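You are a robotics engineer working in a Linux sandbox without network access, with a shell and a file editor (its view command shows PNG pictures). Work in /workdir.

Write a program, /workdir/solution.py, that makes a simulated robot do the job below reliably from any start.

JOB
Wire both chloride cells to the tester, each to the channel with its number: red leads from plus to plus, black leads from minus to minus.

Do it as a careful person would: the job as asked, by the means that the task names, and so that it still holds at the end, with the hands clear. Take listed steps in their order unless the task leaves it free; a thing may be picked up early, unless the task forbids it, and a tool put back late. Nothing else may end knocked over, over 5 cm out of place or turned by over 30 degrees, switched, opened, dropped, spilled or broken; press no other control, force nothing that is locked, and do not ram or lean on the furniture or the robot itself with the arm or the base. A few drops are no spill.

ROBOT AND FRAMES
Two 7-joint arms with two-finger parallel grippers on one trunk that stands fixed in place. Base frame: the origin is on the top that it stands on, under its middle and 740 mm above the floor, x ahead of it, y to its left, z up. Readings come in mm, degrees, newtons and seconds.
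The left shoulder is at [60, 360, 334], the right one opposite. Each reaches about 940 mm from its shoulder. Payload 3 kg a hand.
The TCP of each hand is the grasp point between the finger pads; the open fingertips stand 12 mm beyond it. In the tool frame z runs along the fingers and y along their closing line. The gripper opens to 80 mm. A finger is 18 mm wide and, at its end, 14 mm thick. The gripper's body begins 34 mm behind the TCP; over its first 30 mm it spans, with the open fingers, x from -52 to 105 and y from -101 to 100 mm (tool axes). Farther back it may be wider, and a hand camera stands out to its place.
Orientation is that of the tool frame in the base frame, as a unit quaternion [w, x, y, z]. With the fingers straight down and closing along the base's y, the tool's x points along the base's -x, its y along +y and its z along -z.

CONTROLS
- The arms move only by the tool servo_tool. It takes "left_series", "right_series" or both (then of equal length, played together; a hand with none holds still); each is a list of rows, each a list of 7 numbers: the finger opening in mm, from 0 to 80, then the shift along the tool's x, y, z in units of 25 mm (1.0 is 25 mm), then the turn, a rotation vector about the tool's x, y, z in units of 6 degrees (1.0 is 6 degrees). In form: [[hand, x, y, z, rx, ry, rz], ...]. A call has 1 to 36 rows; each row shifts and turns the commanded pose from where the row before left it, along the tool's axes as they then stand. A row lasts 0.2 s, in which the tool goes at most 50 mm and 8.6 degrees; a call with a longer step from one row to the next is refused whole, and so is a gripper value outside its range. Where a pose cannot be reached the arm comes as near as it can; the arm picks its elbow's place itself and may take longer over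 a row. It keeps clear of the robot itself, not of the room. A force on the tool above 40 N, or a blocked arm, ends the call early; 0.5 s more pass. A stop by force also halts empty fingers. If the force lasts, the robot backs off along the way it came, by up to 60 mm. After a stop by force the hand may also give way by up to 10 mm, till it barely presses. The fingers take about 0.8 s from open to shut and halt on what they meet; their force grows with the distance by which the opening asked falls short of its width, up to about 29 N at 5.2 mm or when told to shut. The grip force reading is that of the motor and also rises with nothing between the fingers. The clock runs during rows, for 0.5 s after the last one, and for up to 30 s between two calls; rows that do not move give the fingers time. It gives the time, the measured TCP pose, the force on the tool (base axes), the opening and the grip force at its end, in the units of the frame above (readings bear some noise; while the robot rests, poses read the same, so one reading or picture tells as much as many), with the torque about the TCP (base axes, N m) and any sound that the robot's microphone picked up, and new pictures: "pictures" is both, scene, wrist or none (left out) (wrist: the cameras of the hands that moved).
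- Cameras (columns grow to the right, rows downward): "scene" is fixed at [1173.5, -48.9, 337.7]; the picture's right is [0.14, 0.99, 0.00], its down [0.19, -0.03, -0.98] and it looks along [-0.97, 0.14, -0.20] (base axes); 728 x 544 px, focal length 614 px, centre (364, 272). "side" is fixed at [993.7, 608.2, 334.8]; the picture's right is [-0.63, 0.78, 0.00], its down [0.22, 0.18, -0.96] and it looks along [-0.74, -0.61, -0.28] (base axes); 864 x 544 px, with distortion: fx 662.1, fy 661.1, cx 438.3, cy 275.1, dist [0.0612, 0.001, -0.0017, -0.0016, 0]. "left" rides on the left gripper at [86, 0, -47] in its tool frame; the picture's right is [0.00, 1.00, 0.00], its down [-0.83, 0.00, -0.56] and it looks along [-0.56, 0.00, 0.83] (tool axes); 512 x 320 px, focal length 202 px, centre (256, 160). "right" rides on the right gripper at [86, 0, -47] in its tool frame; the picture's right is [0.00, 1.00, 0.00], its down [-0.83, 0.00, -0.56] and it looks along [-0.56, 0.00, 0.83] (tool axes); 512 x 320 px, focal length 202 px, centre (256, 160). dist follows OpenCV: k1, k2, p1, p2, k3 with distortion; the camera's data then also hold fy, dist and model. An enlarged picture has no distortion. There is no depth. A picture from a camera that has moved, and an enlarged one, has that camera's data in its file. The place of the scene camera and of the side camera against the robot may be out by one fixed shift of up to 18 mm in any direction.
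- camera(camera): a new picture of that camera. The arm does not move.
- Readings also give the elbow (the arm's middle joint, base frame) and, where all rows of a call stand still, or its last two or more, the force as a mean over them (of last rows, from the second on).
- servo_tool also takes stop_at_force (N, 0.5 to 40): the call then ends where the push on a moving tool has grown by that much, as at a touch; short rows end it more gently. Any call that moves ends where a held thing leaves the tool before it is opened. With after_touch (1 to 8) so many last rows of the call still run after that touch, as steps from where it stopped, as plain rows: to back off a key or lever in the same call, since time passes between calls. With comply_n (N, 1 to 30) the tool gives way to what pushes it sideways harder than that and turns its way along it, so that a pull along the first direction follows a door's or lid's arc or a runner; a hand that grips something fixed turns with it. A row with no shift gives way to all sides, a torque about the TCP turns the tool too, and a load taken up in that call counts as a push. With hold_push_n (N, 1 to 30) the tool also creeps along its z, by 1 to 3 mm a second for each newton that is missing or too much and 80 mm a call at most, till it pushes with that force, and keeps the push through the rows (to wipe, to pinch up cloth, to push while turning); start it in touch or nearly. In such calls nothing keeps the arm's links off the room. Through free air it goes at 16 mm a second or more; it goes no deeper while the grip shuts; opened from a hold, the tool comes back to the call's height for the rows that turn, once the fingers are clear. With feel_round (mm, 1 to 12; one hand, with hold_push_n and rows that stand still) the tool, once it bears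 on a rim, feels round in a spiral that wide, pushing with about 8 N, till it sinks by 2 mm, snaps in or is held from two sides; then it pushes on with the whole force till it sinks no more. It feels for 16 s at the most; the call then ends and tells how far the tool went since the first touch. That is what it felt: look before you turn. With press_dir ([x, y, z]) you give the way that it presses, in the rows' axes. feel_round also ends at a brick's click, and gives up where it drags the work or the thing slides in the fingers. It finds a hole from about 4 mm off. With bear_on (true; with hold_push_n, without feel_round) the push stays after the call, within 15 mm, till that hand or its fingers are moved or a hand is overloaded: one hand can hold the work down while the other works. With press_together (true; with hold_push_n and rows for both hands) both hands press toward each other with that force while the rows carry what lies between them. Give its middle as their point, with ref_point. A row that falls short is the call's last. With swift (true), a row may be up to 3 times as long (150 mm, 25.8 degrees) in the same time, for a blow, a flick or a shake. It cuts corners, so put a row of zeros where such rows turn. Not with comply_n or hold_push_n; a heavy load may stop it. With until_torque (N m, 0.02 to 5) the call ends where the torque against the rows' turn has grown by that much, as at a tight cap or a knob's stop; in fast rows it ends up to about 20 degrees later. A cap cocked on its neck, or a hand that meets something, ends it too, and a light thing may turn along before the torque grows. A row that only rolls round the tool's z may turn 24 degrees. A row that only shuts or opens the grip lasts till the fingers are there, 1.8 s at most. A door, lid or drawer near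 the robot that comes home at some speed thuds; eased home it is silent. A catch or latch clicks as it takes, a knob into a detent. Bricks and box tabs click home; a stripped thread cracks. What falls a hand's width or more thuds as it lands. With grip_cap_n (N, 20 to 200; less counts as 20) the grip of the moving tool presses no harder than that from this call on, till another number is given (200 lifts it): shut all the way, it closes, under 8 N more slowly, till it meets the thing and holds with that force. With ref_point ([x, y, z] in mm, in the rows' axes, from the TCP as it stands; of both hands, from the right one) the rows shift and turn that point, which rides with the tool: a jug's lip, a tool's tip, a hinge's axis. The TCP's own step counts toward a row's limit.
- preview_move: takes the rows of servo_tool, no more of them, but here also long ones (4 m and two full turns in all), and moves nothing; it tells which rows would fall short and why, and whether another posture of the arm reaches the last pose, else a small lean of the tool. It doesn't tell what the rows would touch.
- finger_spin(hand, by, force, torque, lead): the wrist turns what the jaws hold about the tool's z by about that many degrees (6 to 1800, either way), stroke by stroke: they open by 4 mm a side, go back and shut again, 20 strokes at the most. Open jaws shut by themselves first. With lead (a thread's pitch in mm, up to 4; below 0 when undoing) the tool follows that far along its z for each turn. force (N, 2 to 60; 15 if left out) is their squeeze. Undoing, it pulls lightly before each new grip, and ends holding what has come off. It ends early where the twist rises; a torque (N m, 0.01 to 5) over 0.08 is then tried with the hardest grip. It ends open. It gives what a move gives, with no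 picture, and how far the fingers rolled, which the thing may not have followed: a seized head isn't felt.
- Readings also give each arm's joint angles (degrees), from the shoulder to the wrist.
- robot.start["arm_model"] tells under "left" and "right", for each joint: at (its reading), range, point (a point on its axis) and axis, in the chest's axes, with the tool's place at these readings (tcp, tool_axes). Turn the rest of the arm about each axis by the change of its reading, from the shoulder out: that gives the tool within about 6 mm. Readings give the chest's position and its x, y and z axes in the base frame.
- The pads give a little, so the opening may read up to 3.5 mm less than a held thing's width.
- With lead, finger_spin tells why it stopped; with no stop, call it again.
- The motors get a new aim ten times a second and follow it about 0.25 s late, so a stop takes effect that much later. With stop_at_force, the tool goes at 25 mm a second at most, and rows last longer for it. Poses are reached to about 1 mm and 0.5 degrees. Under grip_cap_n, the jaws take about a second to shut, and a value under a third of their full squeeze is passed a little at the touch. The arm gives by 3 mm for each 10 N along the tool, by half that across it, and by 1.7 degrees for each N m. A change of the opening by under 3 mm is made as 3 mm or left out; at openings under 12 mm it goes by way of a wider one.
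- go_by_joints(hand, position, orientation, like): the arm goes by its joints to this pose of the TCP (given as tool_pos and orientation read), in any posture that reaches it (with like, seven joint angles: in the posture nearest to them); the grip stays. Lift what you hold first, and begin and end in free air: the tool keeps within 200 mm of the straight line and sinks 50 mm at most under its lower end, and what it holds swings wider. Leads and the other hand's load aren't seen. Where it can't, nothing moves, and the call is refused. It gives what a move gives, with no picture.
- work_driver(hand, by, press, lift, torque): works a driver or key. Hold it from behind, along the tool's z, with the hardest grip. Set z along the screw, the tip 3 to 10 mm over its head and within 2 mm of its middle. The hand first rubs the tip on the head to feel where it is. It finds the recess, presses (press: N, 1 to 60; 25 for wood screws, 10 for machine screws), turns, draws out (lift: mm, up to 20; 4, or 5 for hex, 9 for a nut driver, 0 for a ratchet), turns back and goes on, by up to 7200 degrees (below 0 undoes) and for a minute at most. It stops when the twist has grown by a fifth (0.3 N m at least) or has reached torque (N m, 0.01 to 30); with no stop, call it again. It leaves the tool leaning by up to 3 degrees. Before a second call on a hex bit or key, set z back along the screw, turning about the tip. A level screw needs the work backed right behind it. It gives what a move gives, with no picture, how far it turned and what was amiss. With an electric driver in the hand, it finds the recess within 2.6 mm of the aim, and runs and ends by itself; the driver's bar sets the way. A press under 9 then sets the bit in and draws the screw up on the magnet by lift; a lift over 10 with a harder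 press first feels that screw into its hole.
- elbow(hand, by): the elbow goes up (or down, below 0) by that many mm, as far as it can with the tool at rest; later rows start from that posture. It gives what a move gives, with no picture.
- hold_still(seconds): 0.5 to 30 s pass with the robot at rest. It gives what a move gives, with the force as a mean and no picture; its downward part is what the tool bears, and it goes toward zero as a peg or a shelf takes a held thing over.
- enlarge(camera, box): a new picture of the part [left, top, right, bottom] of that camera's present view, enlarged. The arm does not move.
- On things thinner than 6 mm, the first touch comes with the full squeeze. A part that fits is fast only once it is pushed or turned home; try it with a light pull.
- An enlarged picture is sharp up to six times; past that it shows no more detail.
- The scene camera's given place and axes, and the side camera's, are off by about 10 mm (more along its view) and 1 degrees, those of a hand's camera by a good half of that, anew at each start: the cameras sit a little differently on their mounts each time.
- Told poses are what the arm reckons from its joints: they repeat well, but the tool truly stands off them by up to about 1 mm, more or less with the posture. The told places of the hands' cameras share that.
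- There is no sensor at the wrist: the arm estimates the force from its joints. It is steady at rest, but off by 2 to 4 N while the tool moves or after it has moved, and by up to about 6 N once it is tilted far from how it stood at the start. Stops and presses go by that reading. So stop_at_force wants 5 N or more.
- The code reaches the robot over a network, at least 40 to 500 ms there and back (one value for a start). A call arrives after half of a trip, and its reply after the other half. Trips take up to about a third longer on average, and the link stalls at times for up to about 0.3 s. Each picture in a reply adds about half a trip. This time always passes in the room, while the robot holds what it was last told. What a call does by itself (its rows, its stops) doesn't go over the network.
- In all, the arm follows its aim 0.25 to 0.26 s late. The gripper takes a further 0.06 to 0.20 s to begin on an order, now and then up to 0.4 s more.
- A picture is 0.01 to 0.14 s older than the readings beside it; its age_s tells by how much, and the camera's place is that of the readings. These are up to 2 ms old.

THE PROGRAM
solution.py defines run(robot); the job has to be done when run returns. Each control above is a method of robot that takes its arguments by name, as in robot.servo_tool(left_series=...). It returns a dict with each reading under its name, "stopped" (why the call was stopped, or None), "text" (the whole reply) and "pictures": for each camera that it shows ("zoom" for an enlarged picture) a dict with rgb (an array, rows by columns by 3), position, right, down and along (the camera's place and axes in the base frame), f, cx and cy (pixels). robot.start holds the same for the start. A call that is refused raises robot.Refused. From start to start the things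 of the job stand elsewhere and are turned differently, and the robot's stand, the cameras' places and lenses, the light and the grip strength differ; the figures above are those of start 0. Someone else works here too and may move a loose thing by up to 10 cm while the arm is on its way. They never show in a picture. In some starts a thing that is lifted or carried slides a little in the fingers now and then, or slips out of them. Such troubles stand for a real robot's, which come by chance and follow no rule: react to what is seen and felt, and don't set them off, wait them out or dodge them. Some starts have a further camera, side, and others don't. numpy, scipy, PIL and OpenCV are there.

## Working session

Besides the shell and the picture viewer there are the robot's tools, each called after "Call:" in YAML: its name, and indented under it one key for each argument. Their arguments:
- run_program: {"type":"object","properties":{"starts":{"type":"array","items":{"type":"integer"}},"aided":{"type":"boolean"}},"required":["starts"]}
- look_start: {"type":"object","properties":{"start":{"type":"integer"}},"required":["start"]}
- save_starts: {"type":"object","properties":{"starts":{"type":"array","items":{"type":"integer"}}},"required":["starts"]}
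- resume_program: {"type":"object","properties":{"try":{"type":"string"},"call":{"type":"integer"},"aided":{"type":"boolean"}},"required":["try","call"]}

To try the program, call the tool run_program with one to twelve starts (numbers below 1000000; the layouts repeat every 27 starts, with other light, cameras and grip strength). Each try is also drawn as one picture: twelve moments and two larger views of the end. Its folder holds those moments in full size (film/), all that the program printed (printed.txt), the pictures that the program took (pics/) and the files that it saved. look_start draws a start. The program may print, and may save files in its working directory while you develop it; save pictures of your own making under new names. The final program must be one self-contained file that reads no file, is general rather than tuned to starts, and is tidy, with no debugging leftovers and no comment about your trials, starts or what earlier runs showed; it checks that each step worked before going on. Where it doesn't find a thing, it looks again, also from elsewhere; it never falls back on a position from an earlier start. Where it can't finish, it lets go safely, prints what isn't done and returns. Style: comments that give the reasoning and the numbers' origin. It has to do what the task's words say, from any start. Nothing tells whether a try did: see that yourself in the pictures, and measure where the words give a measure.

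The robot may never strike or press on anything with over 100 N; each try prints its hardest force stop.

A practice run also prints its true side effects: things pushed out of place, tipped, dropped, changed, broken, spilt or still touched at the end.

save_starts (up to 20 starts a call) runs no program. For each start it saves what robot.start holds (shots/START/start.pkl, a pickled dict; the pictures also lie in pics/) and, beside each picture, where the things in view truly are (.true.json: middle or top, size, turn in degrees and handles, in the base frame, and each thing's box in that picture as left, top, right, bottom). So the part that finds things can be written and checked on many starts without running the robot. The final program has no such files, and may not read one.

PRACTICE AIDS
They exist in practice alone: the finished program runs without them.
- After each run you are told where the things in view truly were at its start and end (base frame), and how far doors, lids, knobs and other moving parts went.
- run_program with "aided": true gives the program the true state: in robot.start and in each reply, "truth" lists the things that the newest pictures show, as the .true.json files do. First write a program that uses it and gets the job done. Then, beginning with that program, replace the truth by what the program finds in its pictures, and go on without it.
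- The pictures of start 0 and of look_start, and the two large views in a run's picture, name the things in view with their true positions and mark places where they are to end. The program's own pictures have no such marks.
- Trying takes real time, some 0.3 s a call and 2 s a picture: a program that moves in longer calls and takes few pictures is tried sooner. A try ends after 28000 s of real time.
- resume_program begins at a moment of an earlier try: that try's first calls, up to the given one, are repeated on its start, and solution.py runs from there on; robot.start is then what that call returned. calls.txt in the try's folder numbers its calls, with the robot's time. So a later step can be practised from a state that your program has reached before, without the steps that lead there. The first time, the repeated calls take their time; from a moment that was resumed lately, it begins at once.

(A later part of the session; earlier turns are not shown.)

```bash
cd /workdir && sed -n 1,330p src/f_job.py
```

```text
class Job(Station):
    """Wiring, plug by plug.  Each attempt starts from a fresh look at the bench."""

    def __init__(self, robot):
        super().__init__(robot)
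        self.moved_by_us = {}    # for each cell, as (x, y, degrees)
        self.before_touch = {}
        self.mistaken = []       # places where a close look showed no plug
        self.bad_grips = []      # poses in which a pinch failed
        self.lift_offs = 0

    # -- moving a cell

    def socket_room(self, cell, others=None):
        """The hand's least distance from the other housings while it plugs into this cell."""
        points, others = hand_points(GRIP_OPENING), others or self.obstacles(without=cell)
        return min(clearance(holding(Port("", cell, index).plug(gap)).place(points), others)
                   for gap in (-3, 20, 45) for index in (0, 1))

    def roomy_pose(self, cell):
        """The nearest pose of a cell that lets the hand, which is 204 mm wide, past the tester."""
        others = self.obstacles(without=cell)
        shell = np.vstack([surface(*box) for box in cell.blocks()])
        least = min(clearance(cell.place(shell), others) - 1, 5.0)
        changes = grid(np.arange(0, 101, 4), np.arange(-48, 49, 4), np.arange(-45, 46, 3))
        shares = np.c_[length(changes[:, :2]) / 50, np.abs(changes[:, 2]) / 30]     # of what may stay
        for change in changes[np.argsort(shares.max(1) + 0.2 * shares.sum(1))]:
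            if (self.socket_room(shifted(cell, change), others) > 11 and
                    all(clearance(shifted(cell, k * change).place(shell), others) > least for k in (0.3, 0.6, 1))):
                return shifted(cell, change)
        raise Trouble("no place for the cell leaves room for the hand")

    def touch(self, housing):
        """Call before pushing on a housing: its next measured move is then put down to us."""
        self.before_touch.setdefault(housing, Housing(housing.build, housing.pose))

    def measured(self, housing):
        if housing in self.before_touch and housing.build is CELL:
            change = change_between(self.before_touch.pop(housing), housing)
            self.moved_by_us[housing] = self.moved_by_us.get(housing, 0) + change

    def relocate(self, cell):
        """Measure a cell anew, and search for it if it is no longer where it was."""
        self.use(self.arm_for(*(holding(Port("", cell, index).plug(60)) for index in (0, 1))) or self.arm)
        if not self.face_view(cell):
            cell.pose = self.find_cell(np.sign(cell.pose[1] - self.tester.pose[1]))[0].pose
        self.measured(cell)

    def drag(self, cell, goal):
        """Slide a cell to a goal by the top front edge of its block nearer to the tester."""
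        self.touch(cell)
        side = CELL.sockets[int(cell.pose[1] < self.tester.pose[1])]
        start, end = (Pose(h.place([-1, side, CELL.height - 1]), h.yaw, 35.0) for h in (cell, goal))
        self.use(self.arm_for(start, end) or self.arm)
        arm = self.arm
        arm.opening = 62.0
        self.travel(start.backed(35))
        try:
            if arm.nudge(start.position - arm.pose.position, 5.0, force=10):
                raise Trouble("the fingers met the cell")
            arm.grip(0)
            if abs(arm.width - 45) > 5:
                raise Trouble("the fingers missed the cell's block")
            # Pushed this high up, a cell tips onto an edge and wedges; 3 mm of lift, which the
            # arm's give turns into 10 N, lets the edge under the hand run free.
            arm.move(*(pose.moved(3 * UP) for pose in [start, *start.steps_to(end, 4.0, 1.5)]), end)
        finally:
            if arm.opening == 0:         # the cell has gone as far as the hand
                held = Housing(CELL, [*arm.pose.position[:2], arm.pose.yaw])
                cell.pose = np.array([*held.place([1, -side, 0])[:2], held.yaw])
            arm.grip(62)
            arm.move(arm.pose.backed(45), step=15.0)
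            self.relocate(cell)

    def make_room(self, cell):
        for _ in range(4):
            if self.socket_room(cell) > 6:
                return
            self.relocate(cell)
            self.drag(cell, self.roomy_pose(cell))
        raise Trouble("the cell does not move clear of the tester")

    def displacement(self, cell):
        """Our move of a cell as a share of the 50 mm and 30 degrees that may stay."""
        change = self.moved_by_us.get(cell, np.zeros(3))
        return max(length(change[:2]) / 50, abs(change[2]) / 30)

    def put_back(self, cell):
        """Slide a cell back until it is well within what may stay; pictures err by 2 mm and 1 degree."""
        if self.displacement(cell) > 0.9:
            self.relocate(cell)
            self.drag(cell, shifted(cell, self.moved_by_us[cell] * (0.6 / self.displacement(cell) - 1)))
        if self.displacement(cell) > 0.9:
            raise Trouble("a cell is not back in its place")

    # -- finding a lead

    def lying(self, bench, colour):
        return [plug for plug in bench.plugs(colour) if all(length(plug.front - place) > 8 for place in self.mistaken)]

    def owner(self, plug):
        wires = [wire for wire in self.wires if wire.colour == plug.colour and not wire.done]
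        return min(wires, key=lambda wire: length(wire.spot - plug.front), default=None)

    def loose_ends(self, bench, wire):
        """The lying plugs on this map that belong to the wire's lead, or [] if that is in doubt."""
        wires = [w for w in self.wires if w.colour == wire.colour and not w.done]
        loose = self.lying(bench, wire.colour)[:6]
        owners = [None] * len(loose) + [w for w in wires for _ in w.seated]
        ends = loose + [port.plug() for w in wires for port in w.seated]
        leads = {}
        for pair in bench.pairs(ends):
            owner = next((owners[k] for k in pair if owners[k]), None)
            if owner is None:    # an untouched lead goes to the wire to which it lies nearer
                spot = np.mean([ends[k].front for k in pair], 0)
                owner = min((w for w in wires if not w.seated), key=lambda w: length(w.spot - spot), default=None)
            leads.setdefault(owner, pair)
        if wire in leads:
            return [loose[k] for k in leads[wire] if k < len(loose)]
        # Where the cord cannot be traced, the lead has the plugs that its twin leaves over.
        if len(bench.views) > 1 and all(w in leads for w in wires if w is not wire):
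            taken = [k for w in wires for k in leads.get(w, ())]
            return [plug for k, plug in enumerate(loose) if k not in taken and plug.score > CLEAR][:2 - len(wire.seated)]
        return []

    def whole_bench(self, offset=0.0):
        return self.map_bench(self.tester.pose[1] + offset + np.array([-330, -110, 110, 330]))

    def allot_leads(self):
        """Of the two leads of a colour, each goes to the wire on its side of the bench."""
        bench = self.whole_bench()
        for colour in COLOURS:
            wires = sorted((w for w in self.wires if w.colour == colour), key=lambda w: w.middle[1])
            plugs = bench.plugs(colour)[:6]
            spots = [np.mean([plugs[k].front for k in pair], 0) for pair in bench.pairs(plugs)[:2]]
            for k, wire in enumerate(wires):
                wire.spot = sorted(spots, key=lambda spot: spot[1])[k] if len(spots) == 2 else wire.middle

    def find_lead(self, wire):
        near = np.mean([wire.spot[1]] + [port.plug().front[1] for port in wire.seated])
        for look in (lambda: self.map_bench([near]), self.whole_bench, lambda: self.whole_bench(110.0)):
            bench = look()
            plugs = self.loose_ends(bench, wire)
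            if plugs:
                wire.spot = np.mean([plug.front for plug in plugs], 0)
                return bench, plugs
        self.mistaken.clear()
        self.reel_in(wire)
        raise Trouble(f"a {wire.colour} plug was not found")

    def in_the_way(self, bench, wire, plug, ends=()):
        """Another lead's plug that would be caught under this plug's cord once it is plugged in.

        ends are all loose plugs of the wire's lead.
        """
        port = wire.port_for(bench, plug)
        covered = [other for colour in COLOURS for other in self.lying(bench, colour) if other.score > CLEAR
                   and self.owner(other) not in (wire, None) and (wire if wire.seated else port).spares(other) < 0]
        crossings = [self.tangle(bench, end) for end in ends if end is not plug]
        return next(iter(covered + [c.upper for c in crossings if c and c.hooks(plug, port.plug().front)]), None)

    def askew(self, bench, wire, plug):
        """A lying plug's yaw, counted so that turning it back by as much leaves no curl in its cord.

        From the seated plug, the cord is to bend by half a turn toward the free port, so its
        middle runs within half a turn of that way.
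        """
        if not wire.seated or abs(plug.yaw) < 60:
            return plug.yaw
        due = bench.follow(plug)[1][0] - plug.yaw + (90 if wire.ports[0].seated else -90)
        return wrap(plug.yaw + due) - due

    # -- taking a plug

    def can_pinch(self, pose):
        fresh = all(length(pose.position - bad.position) > 6 or abs(pose.yaw - bad.yaw) > 12 for bad in self.bad_grips)
        return (fresh and abs(pose.yaw) < 100 and self.on_bench(pose.position, 12) and self.arm_for(pose) is not None
                and min(map(self.room, (pose, pose.backed(40), pose.raised_to(TRAVEL_Z)))) > 4)

    def plug_grip(self, bench, plug):
        """The best pose in which to take a plug for plugging, if the fingers fit round it.

        The flat pads turn a plug into line as they close, so the hand may come askew.
        """
        foreign = bench.foreign(plug)
        # A cord across the pin would be lifted and slide back onto the fingers.
        if bench.cover(foreign, plug.front, plug.yaw, (-PIN - 5, 8), (-12, 13)) > 25:
            return None
        for skew, back in itertools.product((0, 10, -10, 20, -20, 30, -30), GRIP_BACK + np.array([0, -3, 2])):
            pose = Pose.pinching(plug.at(back), plug.yaw + skew)
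            if bench.cover(foreign, plug.at(back), pose.yaw, *FOOTPRINT) < CRAMPED and self.can_pinch(pose):
                return pose
        return None

    def tug_grip(self, bench, wire, plug, lifting=False):
        """Where to take a lead in order to move its plug.

        Near the plug is best, for there the stiff cord steers it, but never inside a loop,
        which would catch on the fingers.  To be lifted, the plug itself has to be taken,
        by its pin if another plug lies beside its body.
        """
        foreign, cord, askew = bench.foreign(plug), bench.follow(plug)[0][0], self.askew(bench, wire, plug)
        places = [(back, plug.at(back), plug.yaw) for back in (-22, -12, -2, 8, 18, 26)]
        places += [(BODY + BOOT + k * bench.STEP, np.array([*cord[k], 0]), yaw_of(cord[k + 1] - cord[k - 1]))
                   for k in range(2, 32, 2) if not lifting]
        grips, pull = [], 0.0
        for back, point, yaw in places:
            if back > 0:
                ways = [(point, skew, FOOTPRINT) for skew in (0, 15, -15, 30, -30)]
            else:
                ways = [(point + aside * heading(yaw + 90), 0, PIN_FOOTPRINT)
                        for aside in (0, -2, 2) if lifting and back == -12]
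            looped = any(w.beyond_loop(point) < 10 for w in self.wires if w.done)
            for middle, skew, footprint in ways:
                cover = bench.cover(foreign, middle, yaw + skew, *footprint)
                cost = 3 * cover + abs(back - 18) + 300 * looped + abs(skew) / 2
                for flip, lean in itertools.product((0, 180), (0.0, 20.0, LEAN)):
                    pose = Pose.pinching(middle, wrap(yaw + skew + flip), lean)
                    due = pose.yaw - skew - askew - wrap(yaw - plug.yaw)     # but the hand turns only so far
                    grip = Grip(pose, back, np.clip(due, -90, 90), pull, yaw, cover)
                    grips.append((cost + abs(due - grip.yaw) / 4 + abs(lean - 20) / 4, grip))
            if not lifting and bench.cover(foreign, point, yaw, (-5, 6), (-12, 13)) > 15:
                pull = back + PIN + 20
        for _, grip in sorted(grips, key=lambda grip: grip[0]):
            if self.can_pinch(grip.pose):
                return grip
        self.bad_grips.clear()
        self.reel_in(wire)
        raise Trouble("the fingers fit nowhere near the plug")

    def pinch(self, pose, widths=(1, 25), opening=GRIP_OPENING):
        """Come down until the fingertips touch the bench, and close on something of these widths."""
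        arm = self.arm
        arm.opening = opening
        self.travel(pose.moved(12 * UP), step=25.0)
        touched = arm.nudge(pose.position - 6 * UP - arm.pose.position, 2.5, force=6)
        if touched and arm.pose.position[2] < pose.position[2] + 3:
            arm.grip(0)
            if widths[0] < arm.width < widths[1]:
                return
        self.bad_grips.append(pose)
        self.let_go(opening)
        raise Trouble("the fingers did not get hold of the lead")

    def let_go(self, opening=GRIP_OPENING):
        """Open and draw back along the fingers, so that a cord that lies on them slides off."""
        self.arm.grip(opening)
        self.arm.move(self.arm.pose.backed(40), step=10.0)

    def free_place(self, bench, wire, near, grip, penalty=lambda front: 0.0):
        """The hand's pose for laying a plug, facing the housings, in a clear place close to near.

        Costs count in mm of distance from there.
        """
        places, ink = [], sum(bench.ink.values()) + 0.3 * (1 - bench.seen)
        loops = [w for w in self.wires if (w.seated or w.clearings) and w is not wire]
        for x, y in grid(np.arange(340, 540, 14), near[1] + np.arange(-224, 225, 14)):
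            plug = Plug(wire.colour, np.array([x, y, BODY_RADIUS]), 0.0)
            span = max([length(port.plug().at(BODY + BOOT) - plug.at(BODY + BOOT)) for port in wire.seated], default=0)
            # The cord needs 90 mm for its two bends.
            if span < CORD - 90 and self.on_bench(plug.at(max(grip.back, BODY)), 30) and penalty(plug.front) < np.inf:
                # When let go, a plug springs up to 25 mm aside.
                trapped = sum(max(25 - loop.spares(plug), 0) for loop in loops)
                cost = bench.cover(ink, plug.front, 0, (-20, 60), (-36, 37)) / 2 + length(plug.front[:2] - near[:2])
                places.append((cost + 10 * trapped + penalty(plug.front), plug))
        for _, plug in sorted(places, key=lambda place: place[0]):
            pose = Pose.pinching(plug.at(grip.back), grip.yaw, grip.pose.lean)
            if min(self.room(holding(plug)), self.room(pose)) > 25 and self.arm.spare_reach(pose) > 0:
                wire.spot = plug.front
                return pose
        raise Trouble("there is no free place for a plug")

    def set_down(self, pose):
        """Lay what the fingers hold on the bench, drawing it out straight, and let go."""
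        arm = self.arm
        try:
            self.travel(pose.moved([-15, 0, 18]), step=20.0, ceiling=TRAVEL_Z)
            arm.nudge(pose.position + 2 * UP - arm.pose.position, 3.0, force=6)
        except Trouble:
            arm.nudge((pose.position[2] + 2 - arm.pose.position[2]) * UP, 3.0, force=6)
            raise
        finally:
            self.let_go()

    def tangle(self, bench, plug):
        """The plug's first crossing, unless so many were undone that the pictures must have misled."""
        crossing = bench.crossing(plug) if self.lift_offs < 8 else None
        return crossing if crossing and self.owner(crossing.upper) and self.owner(crossing.lower) else None

    def lifting_grip(self, bench, plug):
        """A close look at a plug, and the grip by which to lift it."""
        self.use(self.arm_for(taking(plug)) or self.arm)
        grip = self.tug_grip(bench, self.owner(plug), self.hover_look(bench, plug)[0], lifting=True)
        self.use(self.arm_for(grip.pose))
        return grip

    def part(self, bench, plug, neighbour):
        """Draw a plug aside from its neighbour, by two fingers' thickness."""
        grip, aside = self.lifting_grip(bench, plug), heading(plug.yaw + 90)
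        self.pinch(grip.pose, opening=grip.opening)
        try:
            self.draw(28 * np.sign((plug.front - neighbour.front) @ aside) * aside)
        finally:
            self.let_go()

    def lift_off(self, bench, crossing):
        """Undo a crossing by carrying the upper plug over the lower one.

        Cords that are hooked together follow any pull, so this is the only way to part them.
        """
        def penalty(front):      # carried far, its cord would sweep the lower plug along
            beyond = -150 < crossing.bearing(front) < -20
            return 30 * max(length(front - crossing.lower.front) - 70, 0) if beyond else np.inf

        self.lift_offs += 1
        grip = self.lifting_grip(bench, crossing.upper)
        if grip.cover > CRAMPED:
            return self.part(bench, crossing.lower, crossing.upper)
        goal = self.free_place(bench, self.owner(crossing.upper), crossing.lower.front, grip, penalty)
        self.pinch(grip.pose, opening=grip.opening)
        self.set_down(goal)

    def tug(self, bench, wire, plug):
        """Move a plug that is covered, askew, hemmed in or in the way to where it can be taken."""
        def penalty(front):      # it stays 50 mm to its own side of the lead's other plug
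            return sum(30 * max(50 - (front - twin)[1] * np.sign((plug.front - twin)[1]), 0) for twin in twins)

        twins = [other.front for other in self.loose_ends(bench, wire) if length(other.at(15) - plug.at(15)) > 15]
```

```bash
cd /workdir && sed -n 331,640p src/f_job.py
```

```text
        aim, crossing = wire.port_for(bench, plug).plug().front, self.tangle(bench, plug)
        if crossing and crossing.hooks(plug, aim):
            return self.lift_off(bench, crossing)
        grip = self.tug_grip(bench, wire, plug)
        self.use(self.arm_for(grip.pose))
        near = np.array([np.clip(plug.front[0], 420, 470), np.clip(aim[1], plug.front[1] - 300, plug.front[1] + 300)])
        goal = self.free_place(bench, wire, near, grip, penalty)
        self.pinch(grip.pose)
        self.draw(grip.pull * heading(grip.along))
        self.set_down(goal)

    def draw(self, pull):
        """Draw what the fingers hold along the bench, as far as the hand has room."""
        shares = [k for k in (1.0, 0.7, 0.4) if self.can_pinch(self.arm.pose.moved(k * pull))]
        if shares and pull.any():
            self.arm.nudge(shares[0] * pull + 5 * UP, 6.0, force=SNAG)

    def reel_in(self, wire):
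        """Draw an end that is hidden or out of reach into the open by its cord, traced from the seated end.

        The cord is laid where it is to run later, so the loose end trails toward its port.
        """
        for seated in (port.plug() for port in wire.seated):
            cord, side = self.map_bench([seated.front[1]]).follow(seated)[0][0], 1 if wire.ports[0].seated else -1
            for k in (31, 27, 23):       # it reaches the bench after about 110 mm
                yaw = yaw_of(cord[k + 1] - cord[k - 1])
                pose = Pose.pinching(cord[k], wrap(2 * yaw) / 2, 20.0)
                # Bent by 70 degrees, a cord's ends are 0.85 of its length apart, after its sag.
                place = seated.at(BODY + BOOT) + 0.85 * k * BenchMap.STEP * heading(seated.yaw + 25 * side)
                goal = Pose.pinching(place, np.clip(pose.yaw + seated.yaw + 70 * side - yaw, -90, 90), 20.0)
                if self.can_pinch(pose) and self.arm_for(pose, goal):
                    self.use(self.arm_for(pose, goal))
                    self.pinch(pose)
                    return self.set_down(goal)
        return None

    def hover_look(self, bench, plug):
        """A close look on the way to a plug, which may have been moved meanwhile.

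        Returns the plug, and whether it shows clearly enough to take it for plugging.
        """
        arm = self.arm
        arm.opening = 80.0
        poses = [Pose.pinching(plug.at(GRIP_BACK), share * np.clip(plug.yaw, -60, 60), lean).moved(lift * UP)
                 for lift, lean in ((75, LEAN), (130, 30.0), (190, 30.0)) for share in (1, 0.5, 0)]
        pose = next((p for p in poses if self.room(p, arm.opening) > 10 and arm.spare_reach(p) > 0), None)
        if pose is None:
            return plug, False
        self.travel(pose)
        view = arm.look(plug.at(BODY / 2), 1.6)
        bench.add(view, self.hidden())
        for seen in bench.plugs(plug.colour):
            if length(seen.at(BODY / 2) - plug.at(BODY / 2)) < 15:
                fitted = fit_plug(view, seen)
                return fitted or seen, bool(fitted) or seen.score > 0.9
        # From here a hanging cord may hide it, but then two thirds of its place show ink.
        if plug.score > 0.9 and bench.cover(sum(bench.ink.values()), plug.front, plug.yaw, (0, 30), (-5, 6)) > 220:
            return plug, False
        self.mistaken.append(plug.front)
        raise Trouble("the plug is not where it was seen")

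    # -- plugging in

    def follow_housing(self, housing):
        """Fit a housing to a picture from here."""
        view = self.arm.look()
        fitted = fit_housing(view, housing, 8) or fit_housing(view, housing, 24)
        if fitted is None:
            raise Trouble("a housing is not where it was seen")
        housing.pose = fitted.pose
        self.measured(housing)

    def line_up(self, port, front):
        """Hold the pin 4 mm before a socket, going by close pictures of socket and plug.

        front tells where the plug's front should lie in the tool frame; the measured place
        is returned with the hand's pose for it.
        """
        arm = self.arm
        self.travel(carrying(port.plug(PIN + 42), front).raised_to(TRAVEL_Z), step=20.0, ceiling=TRAVEL_Z)
        self.follow_housing(port.housing)
        if port.housing is not self.tester and self.socket_room(port.housing) < 3:
            raise Trouble("the hand no longer fits before the cell")
        arm.move(carrying(port.plug(PIN + 8), front), step=10.0, force=SNAG)
        held = Plug(port.plug().colour, arm.pose.place(front), arm.pose.yaw)
        seen = fit_held(arm.look(held.at(8), 3.0), held) if arm.width > 9 else None
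        if seen is None or length(seen - held.front) > 7:
            raise Trouble("the plug has slipped in the fingers")
        return front + (seen - held.front) @ arm.axes

    def depth(self, port, front):
        """How far the pin of the held plug is in a socket."""
        return PIN - port.housing.local(self.arm.pose.place(front))[0]

    def find_hole(self, port, front):
        """Feel for the hole with a light push; a hard one beside it would tilt the plug."""
        arm, out = self.arm, heading(port.housing.yaw)
        for aside, up in SEARCH:
            start = carrying(port.plug(PIN + 4), front).moved(aside * heading(port.housing.yaw + 90) + up * UP)
            arm.settle(start)
            # A stop relaxes the arm, so a pin that only rubbed in the hole goes on at a second push.
            for _ in range(2):
                arm.nudge((self.depth(port, front) - 12) * out, 2.0, force=8)
                if not 1.5 < self.depth(port, front) < 8:
                    break
            if self.depth(port, front) > 4.5:
                return
            arm.move(start, step=5.0)
        raise Trouble("the pin does not find the hole")

    def press(self, port, front, force):
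        """Build up a push on the held plug and twist it to and fro under that load; tells whether it snapped."""
        arm, out = self.arm, heading(port.housing.yaw)
        for _ in range(5):
            missing = force - arm.read("contact_force") @ out
            if missing < 1 or self.depth(port, front) > PIN + 3:
                break
            # Arm and pads give 1 mm to 2 N, and the leaning hand rises by a sixth of that.
            arm.nudge(min(missing / 2, 4.0) * (-out - UP / 6), 2.0)
            if arm.heard("snap"):
                return True
        arm.twist(out, front, TWIST)
        return arm.heard("snap")

    def push_home(self, port, front):
        """Push the held plug in to its stop; tells whether it snapped in.

        The socket's spring takes 12 N.  Friction on the pin can double that, but vanishes
        along the pin while it turns, which keeps the push below the 18 N that slide a cell.
        """
        snapped = any(self.press(port, front, force) for force in (12.0, 14.0, 16.0, 18.0))
        if snapped:              # that takes the load off the arm, up to 2 mm before the stop
            self.press(port, front, 10.0)
        return snapped

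    def draw_out(self, port, front):
        """Pull the held plug out of its socket if that takes less force than drags a cell along."""
        out = heading(port.housing.yaw)
        for _ in range(4):
            if not self.arm.nudge((self.depth(port, front) + 10) * out, 3.0, force=9):
                return True
            self.arm.twist(out, front, TWIST)
        return False

    def lay_back(self, bench, wire, port):
        """Put the plug in the hand on the bench, where it will settle for a new grip."""
        arm = self.arm
        arm.nudge(25 * heading(arm.pose.yaw), 4.0, force=SNAG)
        wire.spot = port.plug(110).front
        try:
            place = self.free_place(bench, wire, wire.spot, Grip(arm.pose, GRIP_BACK))
        except Trouble:
            place = Pose.pinching(arm.pose.position + 40 * heading(arm.pose.yaw), arm.pose.yaw)
        self.set_down(place)

    def insert(self, bench, wire, port, front):
        """Put the plug in the hand into a port, or else lay it back on the bench."""
        try:
            front = self.line_up(port, front)
            self.touch(port.housing)
            self.find_hole(port, front)
            # From 11 mm on a pin stays in when let go, and goes home from a new grip.
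            if not self.push_home(port, front) and self.depth(port, front) < 11 and self.draw_out(port, front):
                raise Trouble("the pin jams in the socket's mouth")
        except Trouble:
            self.lay_back(bench, wire, port)
            raise
        port.seated = True
        self.let_go()

    def inspect(self, port):
        """How far the plug in a socket stands proud, or None if there is none."""
        pose = holding(port.plug(PIN + 42)).raised_to(TRAVEL_Z + 10)
        self.use(self.arm_for(pose) or self.arm)
        self.arm.opening = GRIP_OPENING
        self.travel(pose)
        self.follow_housing(port.housing)
        return gap_at(self.arm.look(port.plug().at(20), 3.0), port.plug())

    def push_again(self, port, gap):
        """Take a plug that stands proud where it is: the socket has set it straight."""
        arm, pose = self.arm, holding(port.plug(gap))
        self.touch(port.housing)
        self.travel(pose.moved(20 * UP), step=20.0)
        try:
            if arm.nudge(pose.position - arm.pose.position, 3.0, force=10):
                raise Trouble("the fingers met something at the socket")
            arm.settle(pose)
            arm.grip(0)
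            if arm.width < PLUG_WIDTHS[0]:
                port.seated = False
                raise Trouble(f"there is no plug at {port.name}")
            self.push_home(port, (port.plug(gap).front - arm.pose.position) @ arm.axes)
        finally:
            self.let_go()

    def confirm(self, port):
        """See that a plug is home, and push it home if it is not."""
        for _ in range(4):
            gap = self.inspect(port)
            if gap is not None and gap < PROUD:
                return
            # Where the picture shows no plug, the fingers tell if there really is none.
            self.push_again(port, gap or 0.0)
        raise Trouble(f"the plug at {port.name} does not go home")

    def plug_in(self, bench, wire, plug):
        """One attempt at a plug, or else at laying it out for the next attempt."""
        port = wire.port_for(bench, plug)
        arm = self.arm_for(taking(plug), holding(port.plug()), holding(port.plug(PIN + 42)))
        self.use(arm or self.arm_for(taking(plug)) or self.arm)
        plug, clear = self.hover_look(bench, plug)
        crossing = self.tangle(bench, plug)
        if crossing and crossing.hooks(plug, port.plug().front):
            return self.lift_off(bench, crossing)
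        pose = self.plug_grip(bench, plug) if clear and arm and abs(self.askew(bench, wire, plug)) < 180 else None
        if pose is None or arm.spare_reach(pose) < -10:
            return self.tug(bench, wire, plug)
        self.pinch(pose, PLUG_WIDTHS)
        tips = pose.place([-9.0, 0, 12])
        front = tips + BODY_RADIUS * UP - length(tips[:2] - plug.front[:2]) * heading(pose.yaw)
        self.insert(bench, wire, port, (front - arm.pose.position) @ arm.axes)
        self.confirm(port)

    # -- the whole job

    @staticmethod
    def attempt(tries, step, *arguments):
        """Take a step, again after each trouble; tells whether it worked in the end."""
        for _ in range(tries):
            try:
                step(*arguments)
                return True
            except Trouble as trouble:
                print(f"{step.__name__}: {trouble}")
        return False

    def choose(self, bench, wire, plugs, urgent):
        """Which of a lead's two loose plugs goes in first; urgent is one that is in the way, if any."""
        def drawbacks(plug, left):
            port, crossing = wire.port_for(bench, plug), self.tangle(bench, plug)
            others = [w for w in self.wires if w is not wire]
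            return (self.in_the_way(bench, wire, plug, plugs) is not None,
                    self.plug_grip(bench, plug) is None or bool(crossing and crossing.hooks(plug, port.plug().front)),
                    urgent is not None and length(left.front - urgent.front) < length(plug.front - urgent.front),
                    # The plug left lying should be clear of the other cords' places, and it is
                    # disturbed least if the two end about 150 mm apart.
                    any(place.spares(left) < 0 for w in others for place in ([w] if w.seated else w.ports)),
                    abs(length(port.plug().front - left.front) - 150))

        return min(zip(plugs, plugs[::-1]), key=lambda pair: drawbacks(*pair))[0] if len(plugs) == 2 else plugs[0]

    def advance(self, wire, urgent=None):
        """One step toward connecting a wire.

        A cord that is plugged in hangs in the air.  A plug taken from under it would hook it
        over the fingers, so what it will cover is first plugged in or moved.
        """
        self.make_room(wire.cell)
        bench, plugs = self.find_lead(wire)
        for crossing in (self.tangle(bench, plug) for plug in plugs):
            if crossing and crossing.linked:     # any pull would draw their plugs together
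                return self.lift_off(bench, crossing)
        plug = self.choose(bench, wire, plugs, urgent)
        blocker = self.in_the_way(bench, wire, plug, plugs) if wire.clearings < 6 else None
        if blocker is None:
            return self.plug_in(bench, wire, plug)
        wire.clearings += 1
        other = self.owner(blocker)
        if urgent is None and self.in_the_way(bench, other, blocker) is None:
            return self.advance(other, blocker)
        self.use(self.arm_for(taking(blocker)) or self.arm)
        self.tug(bench, other, self.hover_look(bench, blocker)[0])

    def connect(self, wire):
        """Both plugs of a wire, beginning with a look at its cell, which may have been moved."""
        self.relocate(wire.cell)
        for _ in range(8):
            if not wire.done:
                self.advance(wire)
        if not wire.done:
            raise Trouble(f"the {wire.colour} lead does not come to lie well")

    def work(self):
        """Returns what is left undone."""
        if not (self.attempt(3, self.survey) and self.attempt(3, self.allot_leads)):
            return ["all four leads"]
        side = self.arm.side
        for _ in range(3):
            for wire in sorted(self.wires, key=lambda w: -side * w.middle[1]):
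                self.attempt(6, self.connect, wire)
            # Later work may have tugged at a plug that was home.
            unsure = [port for wire in sorted(self.wires, key=lambda w: side * w.middle[1]) for port in wire.seated
                      if not self.attempt(1, self.confirm, port)]
            if not unsure and all(wire.done for wire in self.wires):
                break
        undone = [f"the plug at {port.name}" for port in self.ports if not port.seated or port in unsure]
        return undone + ["putting a cell back" for cell in self.cells if not self.attempt(3, self.put_back, cell)]

    def withdraw(self):
        """Every step lets go by itself, so the hand at work only has to leave."""
        if not self.attempt(2, self.park):
            self.arm.move(self.arm.pose.raised_to(self.arm.parking.position[2]), step=10.0)


def run(robot):
    job = Job(robot)
    undone = job.work()
    job.attempt(1, job.withdraw)
    print("Not done: " + ", ".join(undone) if undone else "Both cells are wired to their channels.")
```

```bash
cd /workdir && cat src/c_leads.py; cat tmp/lg.sh tmp/ll.sh tmp/maps.py; ls runs | tail -22
```

```text
# --------------------------------------------------------------------------------- leads

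# Scores of a plug on the map: a free one has 0.9 to 1, one half covered 0.83, and a cord that
# hangs in the air, and so looks thick, up to 0.84.
LIKELY, CLEAR = 0.8, 0.85
FLANKS, FRONT_RIM, REAR_RIM = slice(0, 60), slice(60, 72), slice(72, 80)     # of plug_outline


def plug_outline(view, front, yaw):
    """A plug's silhouette: the flanks of body and boot, and the body's two rims."""
    axis = heading(yaw)
    camera_back = (view.position - front) @ axis
    towards = view.position - front - camera_back * axis
    distance, towards = length(towards), unit(towards)
    across = np.cross(axis, towards)
    on_boot = np.linspace(0.3, 0.85, 6)
    backs = np.r_[np.linspace(1.5, BODY - 2, 24), BODY + BOOT * on_boot]
    radii = np.r_[np.full(24, BODY_RADIUS), np.interp(on_boot, [0, 1], BOOT_RADII)][:, None]
    points, tangents, outward = [], [], []
    for side in (-1, 1):
        rim = radii / distance * towards + side * np.sqrt(1 - (radii / distance) ** 2) * across
        points.append(front + backs[:, None] * axis + radii * rim)
        tangents.append(np.tile(axis, (len(backs), 1)))
        outward.append(np.tile(side * across, (len(backs), 1)))
    # Of an end face, the far rim borders on the background if the face is in view.  Pin
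    # and boot cover the middle of the rims.
    for back, way, shares in ((0.0, -1, np.linspace(0.45, 0.8, 6)), (BODY, 1, np.linspace(0.76, 0.9, 4))):
        shares = np.r_[-shares, shares][:, None]
        near = np.sign((back - camera_back) * way)
        rim = shares * across + near * np.sqrt(1 - shares ** 2) * towards
        points.append(front + back * axis + BODY_RADIUS * rim)
        tangents.append(np.cross(axis, rim))
        outward.append(np.tile(way * axis, (len(shares), 1)))
    return view.outline(np.vstack(points), np.vstack(tangents), np.vstack(outward))


def colour_at(view, plug):
    """The colour of the plug's body, or None if nothing dark or red is there."""
    pixels = view.project(np.array([plug.at(back) for back in np.linspace(3, 15, 7)]))
    flanks = view.project(np.array([plug.at(4.0) + side * heading(plug.yaw + 90) for side in (-12, 12)]))
    r, g, _ = (np.median(sample(channel, pixels)) for channel in cv2.split(view.rgb / 255))
    if excess(r, g) > 0.2:
        return "red"
    return "black" if g < 0.85 * sample(view.rgb[..., 1] / 255, flanks).max() else None


def fit_plug(view, plug):
    """A lying plug as this picture shows it within 4 mm of its place on the map, or None.

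    A shadow on one side and a streak of gloss on the other make a second outline, 3 mm
    beside the true one.  Only the true one has a sharp step in colour on both flanks.
    """
    def placed(values):          # the middle is fitted, so that place and yaw are independent
        return np.array([*values[:2], BODY_RADIUS]) - BODY / 2 * heading(values[2]), values[2]

    def weaker_flank(candidate):
        _, pixels, normals = plug_outline(view, candidate.front, candidate.yaw)
        steps = [sample(channel, pixels + 1.5 * normals) - sample(channel, pixels - 1.5 * normals)
                 for channel in cv2.split(view.rgb)]
        return length(np.transpose(steps)[FLANKS]).reshape(2, -1).mean(1).min()

    fits, reach = [], max(4 * view.f / length(plug.front - view.position), 4.0)
    for aside, skew in itertools.product((0, -3, 3), (0, -7, 7)):
        guess = [*(plug.at(BODY / 2) + aside * heading(plug.yaw + 90))[:2], plug.yaw + skew]
        values, misses = fit_edges(lambda v: [plug_outline(view, *placed(v))], guess, [4, 4, 12],
                                   [reach, reach * 0.7, reach / 2, reach / 3, 3, 2.5])
        fit, matched = Plug(plug.colour, *placed(values)), np.abs(misses) < 1.5
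        if matched[FLANKS].mean() > 0.45 and matched[FRONT_RIM].mean() > 0.3 and colour_at(view, fit) == plug.colour:
            fits.append(fit)
    return max([*fits, plug], key=weaker_flank) if fits else None


def fit_held(view, plug):
    """The front of a held plug, or None.  The pads keep its yaw and hide all but 12 mm of it."""
    free = np.r_[0:10, 30:40, FRONT_RIM]

    def outlines(values):
        _, pixels, normals = plug_outline(view, np.array([*values, plug.front[2]]), plug.yaw)
        return [(view, pixels[free], normals[free])]

    millimetre = view.f / length(plug.front - view.position)
    for back in (0.0, -4.0, 4.0):        # pads that turn a plug into line also shift it along itself
        values, misses = fit_edges(outlines, plug.at(back)[:2], [4, 4], millimetre * np.array([5, 3, 2, 1, 0.6]))
        matched = np.abs(misses) < 0.4 * millimetre
        if min(matched[:20].mean(), matched[20:].mean()) > 0.4:
            return np.array([*values, plug.front[2]])
    return None


def gap_at(view, seated):
    """How far the plug in a socket stands proud of the pose seated, or None if none is there.

    The front rim is lost against the disc of the same colour, so the rear rim is sought.
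    """
    gaps = np.arange(-3.0, PIN, 0.25)
    contrasts = []
    for gap in gaps:
        _, pixels, normals = plug_outline(view, seated.at(gap), seated.yaw)
        step = 0.8 * view.f / length(seated.front - view.position) * normals[REAR_RIM]
        inside, outside = (sample(view.light, pixels[REAR_RIM] + way * step) for way in (-1, 1))
        contrasts.append(np.mean((outside - inside) / (outside + inside + 0.01)))
    gap = float(gaps[np.argmax(contrasts)])
    there = colour_at(view, Plug(seated.colour, seated.at(gap + 12), seated.yaw)) == seated.colour
    return gap if there and max(contrasts) > 0.15 else None


@dataclass
class Crossing:
    """Where the cords of two lying plugs cross, before either meets any other."""
    upper: Plug
    lower: Plug
    place: np.ndarray
    linked: bool             # further on they cross again, with the other one on top

    def bearing(self, point):
        """Degrees from the lower plug as seen from the crossing, counted toward the upper plug."""
        lower, upper, point = (yaw_of(p[:2] - self.place) for p in (self.lower.at(-PIN), self.upper.at(-PIN), point))
        return wrap(point - lower) * np.sign(wrap(upper - lower))

    def hooks(self, plug, aim):
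        """Whether carrying a plug of the lower lead to this aim would wind its cord round the other.

        That happens if it passes over the upper plug, or lifts the upper cord right behind it.
        """
        beyond = self.bearing(aim) > self.bearing(self.upper.at(-PIN))
        if plug is self.lower:
            return beyond or length(self.place - plug.front[:2]) < 2 * (BODY + BOOT)
        return plug.colour == self.lower.colour and not beyond


class BenchMap:
    """Pictures laid flat on the bench, a millimetre to a pixel, as red and black ink."""
    LEVEL = 5.0              # between the axes of a lying cord and a lying plug
    ORIGIN = np.array([130.0, -760.0])
    SIZE = (640, 1520)       # all that the hands can reach in front of the arms' bases
    STEP = 5.0               # of a traced cord

    def __init__(self):
        self.views = []
        self.detail, self.seen, self.redness = np.zeros((3, *self.SIZE), np.float32)
        self.ink = dict(zip(COLOURS, np.zeros((2, *self.SIZE), np.float32)))

    @staticmethod
    def detail_of(view, points):
        """Pixels to the millimetre, less for a slanting ray, which shows cords too thick."""
        return view.f * view.position[2] ** 2 / length(points - view.position) ** 3

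    def add(self, view, hidden):
        """Take over what this picture shows best; hidden lists convex solids by their corners."""
        points = grid(*(o + np.arange(n) + 0.5 for o, n in zip(self.ORIGIN, self.SIZE)), [self.LEVEL])
        points = points.reshape(*self.SIZE, 3)
        pixels = view.project(points)
        free = np.ones(view.rgb.shape[:2], np.uint8)
        for corners in hidden:
            hull = cv2.convexHull(view.project(corners).clip(-5000, 5000).astype(np.int32))
            cv2.fillConvexPoly(free, hull, 0)
        detail = self.detail_of(view, points) * sample(free, pixels, 0) * view.shows(pixels, 1)
        sharp = cv2.GaussianBlur(view.balanced(), (0, 0), 0.5 * view.f / view.position[2])
        flat = cv2.remap(sharp, (pixels - 0.5).astype(np.float32), None, cv2.INTER_CUBIC,
                         borderMode=cv2.BORDER_REPLICATE)
        # Closing with a square wider than two plugs leaves the bare bench and its broad shadows.
        bare = cv2.morphologyEx(cv2.GaussianBlur(flat[..., 1], (0, 0), 2), cv2.MORPH_CLOSE, np.ones((33, 33)))
        r, g, _ = cv2.split(flat / np.maximum(bare, 0.15)[..., None])
        # Against the bench, red has an excess of 0.5, black a green of 0.3 and shadow of 0.75.
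        inks = {"red": ramp(excess(r, g), 0.12, 0.34), "black": ramp(g, 0.72, 0.52) * ramp(excess(r, g), 0.16, 0.08)}
        better = detail > self.detail
        for colour, ink in inks.items():     # closing fills the streak of gloss on a plug
            self.ink[colour][better] = cv2.morphologyEx(ink, cv2.MORPH_CLOSE, np.ones((3, 3)))[better]
        self.detail[better], self.seen[better], self.redness[better] = detail[better], 1, np.maximum(r - g, 0)[better]
        self.views.append(view)

    def value(self, image, points):
        return sample(image, (points[..., :2] - self.ORIGIN)[..., ::-1])

    def cover(self, image, point, yaw, backs, sides):
        """The square millimetres that an image covers of a rectangle along a plug."""
        points = point[:2] + grid(np.arange(*backs), np.arange(*sides)) @ turn("z", yaw)[:2, :2].T
        return float(self.value(image, points).sum())

    def foreign(self, plug):
        """An image of all that lies about, except this plug and the first half of its cord."""
        def draw(canvas, points, value, width):
            pixels = np.int32(np.array(points)[:, :2] - self.ORIGIN)[:, ::-1]
            return cv2.polylines(canvas, [pixels], False, value, width)

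        image, body = np.minimum(sum(self.ink.values()), 1), [plug.at(0), plug.at(BODY + BOOT)]
        draw(image, [plug.at(-PIN), plug.at(0)], 0.0, 6)
        draw(image, body, 0.0, 17)
        draw(image, self.follow(plug)[0][0], 0.0, 10)
        # What reaches no further than 14 mm from the plug's axis is its own shadow.
        blots = cv2.connectedComponents(np.uint8(image > 0.1))[1]
        image *= np.isin(blots, blots[draw(np.ones(self.SIZE, np.uint8), body, 0, 28) > 0])
        for other in self.others(plug):      # bright pins leave no ink
            draw(image, [other.at(0), other.at(-PIN)], 1.0, 4)
        return image

    def others(self, plug):
        return [other for colour in COLOURS for other in self.plugs(colour)
                if other.score > CLEAR and (colour != plug.colour or length(other.at(15) - plug.at(15)) > 8)]

    def plugs(self, colour):
        """The lying plugs of this colour, the clearest first."""
        ink = self.ink[colour]
        # Points as (behind the body's middle, sideways), with the ink due there and a weight:
        # both halves of the body and the boot are inked; beside them and ahead nothing is.
        parts = ((grid([-12, -8, -4, 0], [-4.5, 0, 4.5]), 1, 2), (grid([0, 4, 8, 12], [-4.5, 0, 4.5]), 1, 2),
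                 (grid([18, 22, 26, 30], [0]), 1, 1), (grid(np.arange(-12, 13, 6), [-11, 11]), 0, 1.5),
                 (grid([24, 28], [-7, 7]), 0, 0.7), (grid([-19, -22], [-5, 5]), 0, 1),
                 (grid([-38, -42, -46], [-2, 0, 2]), 0, 0.7))
        whole = cv2.erode(self.seen, np.ones((15, 15)))
        middles = np.argwhere((cv2.blur(ink, (9, 9)) * whole)[::2, ::2] > 0.55) * 2 + self.ORIGIN + 0.5
        yaws = np.arange(-180, 180, 6)
        scores = np.zeros((len(middles), len(yaws)))
        for (column, yaw), (points, due, weight) in itertools.product(enumerate(yaws), parts):
            places = middles[:, None] + points @ turn("z", yaw)[:2, :2].T
            fits = (1 - np.abs(self.value(ink, places) - due)) * (0.5 + 0.5 * self.value(self.seen, places))
            scores[:, column] += weight * fits.mean(1) / sum(part[2] for part in parts)
        plugs = []
        for row in np.argsort(-scores.max(1)):
            yaw, score = float(yaws[scores[row].argmax()]), scores[row].max()
            plug = Plug(colour, np.array([*middles[row], BODY_RADIUS]) - BODY / 2 * heading(yaw), yaw, score)
            if score > LIKELY and all(length(plug.at(b) - other.at(a)) > 10 for other in plugs
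                                    for a in (5, 15, 25, 35) for b in (10, 20)):
                plugs.append(plug)
        return plugs

    def follow(self, plug):
        """Beam search along the first half of a plug's cord: paths, end headings and costs."""
        # A seated plug is above the bench and shows on the map where the ray through it lands.
        view = max(self.views, key=lambda v: self.detail_of(v, plug.at(BODY) * [1, 1, 0]))
        boot, beyond = (view.at_height(view.project(plug.at(BODY + BOOT + d)), self.LEVEL) for d in (0, 5))
        bends = np.array([-20, -11, -5, 0, 5, 11, 20])
        paths, costs = boot[None, None, :2], np.zeros(1)
        yaws = np.array([plug.yaw + wrap(yaw_of(beyond - boot) - plug.yaw)])
        ink = cv2.GaussianBlur(self.ink[plug.colour], (0, 0), 1.0)
        for _ in range(round(CORD / 2 / self.STEP)):
            parents = np.repeat(np.arange(len(yaws)), len(bends))
            bend = np.tile(bends, len(yaws))
            yaws = yaws[parents] + bend
            ends = paths[parents, -1] + self.STEP * np.c_[np.cos(np.radians(yaws)), np.sin(np.radians(yaws))]
            blank = 1 - np.minimum(1.8 * self.value(ink, ends), 1)
            # A hidden stretch is neither for nor against a path.
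            costs = costs[parents] + np.where(self.value(self.seen, ends) > 0.5, blank, 0.3) + (bend / 35) ** 2
            order = np.argsort(costs)
            cells = np.c_[ends / 2.5, yaws / 10][order].round().astype(int) @ [1 << 24, 1 << 12, 1]
            keep = order[np.sort(np.unique(cells, return_index=True)[1])[:700]]
            paths = np.concatenate([paths[parents[keep]], ends[keep, None]], 1)
            yaws, costs = yaws[keep], costs[keep]
        return paths, yaws, costs

    def course(self, plug):
        """A lying plug and the first half of its cord, as points a millimetre apart."""
        points = np.vstack([plug.front[:2], self.follow(plug)[0][0]])
        along = np.r_[0, np.cumsum(length(np.diff(points, axis=0)))]
        return np.c_[tuple(np.interp(np.arange(along[-1]), along, values) for values in points.T)]

    def red_on_top(self, course, at):
        """Whether a red lead lies on a black one so far along its course, or None if in doubt.

        Blur spreads red over a black cord but keeps its sum across the cord.  That falls
        below half of the usual where the red cord is covered, and stays above 0.7 on top.
        """
        across = np.gradient(course, axis=0)[:, None, ::-1] * [1, -1] * np.arange(-8, 9)[:, None]
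        widths = np.interp(np.arange(len(course)), [BODY, BODY + BOOT], [2 * BODY_RADIUS, 4])
        redness = self.value(self.redness, course[:, None] + across).sum(1) / widths
        stretch = slice(max(at - 4, 0), at + 8)
        share = redness[stretch].min() / max(np.median(redness), 0.01)
        return None if 0.5 < share < 0.7 or self.value(self.seen, course[stretch]).min() < 0.99 else bool(share > 0.5)

    def crossing(self, plug):
        """The first crossing of a plug's cord with that of a plug of the other colour, or None."""
        own, found = self.course(plug), []
        for other in (other for other in self.others(plug) if other.colour != plug.colour):
            # How far along either course they meet; a slanting crossing is up to 15 mm long.
            meetings = np.argwhere(length(own[:, None] - self.course(other)) < 1.0)
            if len(meetings) and meetings[0, 1] < meetings[:, 1].min() + 15:
                found.append(dict(zip((plug.colour, other.colour), zip((plug, other), meetings.T))))
        if not found:
            return None
        first = min(found, key=lambda ends: ends[plug.colour][1][0])
        (red, meetings), (black, _) = first["red"], first["black"]
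        course = self.course(red)
        on_top, *later = (self.red_on_top(course, at) for at in (meetings[0], *meetings[meetings > meetings[0] + 20][:1]))
        if on_top is None:
            return None
        return Crossing(*((red, black) if on_top else (black, red)), course[meetings[0]], later == [not on_top])

    def pairs(self, plugs):
        """Which of these plugs (of one colour) share a cord, as pairs of indices.

        Two traced halves are one cord if they meet head on.  The cost counts steps without
        ink: a cord in full view has under 10, two strange halves have 30 and more.
        """
        halves = [self.follow(plug) for plug in plugs]
        joins = []
        for i, j in itertools.combinations(range(len(plugs)), 2):
            (paths_a, yaws_a, costs_a), (paths_b, yaws_b, costs_b) = halves[i], halves[j]
            gap = paths_b[None, :, -1] - paths_a[:, None, -1]
            ahead = np.c_[np.cos(np.radians(yaws_a)), np.sin(np.radians(yaws_a))][:, None]
            along = np.sum(gap * ahead, -1)
            aside = length(gap - along[..., None] * ahead)
            kink = wrap(yaws_b[None] - yaws_a[:, None] + 180)
            misfit = np.sqrt((along / 10) ** 2 + (aside / 5) ** 2 + (kink / 20) ** 2)
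            joins.append((float(np.min(costs_a[:, None] + costs_b[None] + misfit)), i, j))
        pairs = []
        for cost, i, j in sorted(joins):
            if cost < 19 and not any({i, j} & set(pair) for pair in pairs):
                pairs.append((i, j))
        return pairs
#!/bin/bash
# high-level log of a run: lg.sh run [from] [to]
grep -E -v '^ *[0-9.]+ c[0-9]+ v[0-9]+      [lr] ' runs/$1/log.txt | awk -v a=${2:-0} -v b=${3:-99999} '$1>=a && $1<=b' | grep -v -E 'plug_grip|fit_held|loose_ends|follow_housing|(in_the_way|tangle|confirm|find_hole|pinch|relocate) .*-> None|inspect .*-> -?[01]\.|push_home.*True' | cut -c1-${4:-170}
#!/bin/bash
awk -v a=${2:-0} -v b=${3:-99999} '$1>=a && $1<=b' runs/$1/log.txt | sed -e 's/stopped in row \([0-9]*\) ([a-z]* hand): the force on the tool/STOP\1/' -e 's/changed by as much.*//' -e 's/(the readings.*//' | cut -c1-${4:-170}
import sys,glob,json,cv2,numpy as np,os
run=sys.argv[1]; a,b=int(sys.argv[2]),int(sys.argv[3]); kind=sys.argv[4] if len(sys.argv)>4 else 'map'; cols=int(sys.argv[5]) if len(sys.argv)>5 else 4
T={int(l.split()[0]):l.split()[1] for l in open(f'runs/{run}/calls.txt') if l[0].isdigit()}
ims=[]
for f in sorted(glob.glob(f'runs/{run}/pics/*_zoom.json'),key=lambda f:int(os.path.basename(f).split('_')[0])):
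    n=int(os.path.basename(f).split('_')[0]); j=json.load(open(f))
    k='map' if j['position'][2]>300 and j['f']<290 else 'hover' if 300<j['f']<340 and j['position'][2]<300 else 'held' if j['f']>560 else 'other'
    if a<=n<=b and k in kind:
        im=cv2.resize(cv2.imread(f[:-5]+'.png'),(384,240),interpolation=cv2.INTER_AREA); cv2.putText(im,f'{n} y{j["position"][1]:.0f}',(3,14),0,.5,(0,255,255)); ims.append(im)
print(len(ims))
while len(ims)%cols: ims.append(ims[0]*0)
cv2.imwrite('tmp/v.png',np.vstack([np.hstack(ims[i:i+cols]) for i in range(0,len(ims),cols)]))
027_start58
028_start109
028_start112
028_start33
028_start37
028_start39
028_start40
028_start41
028_start42
028_start44
028_start45
028_start46
028_start84
029_start58
030_start20
030_start21
030_start22
030_start23
030_start24
030_start25
030_start26
031_start22
```

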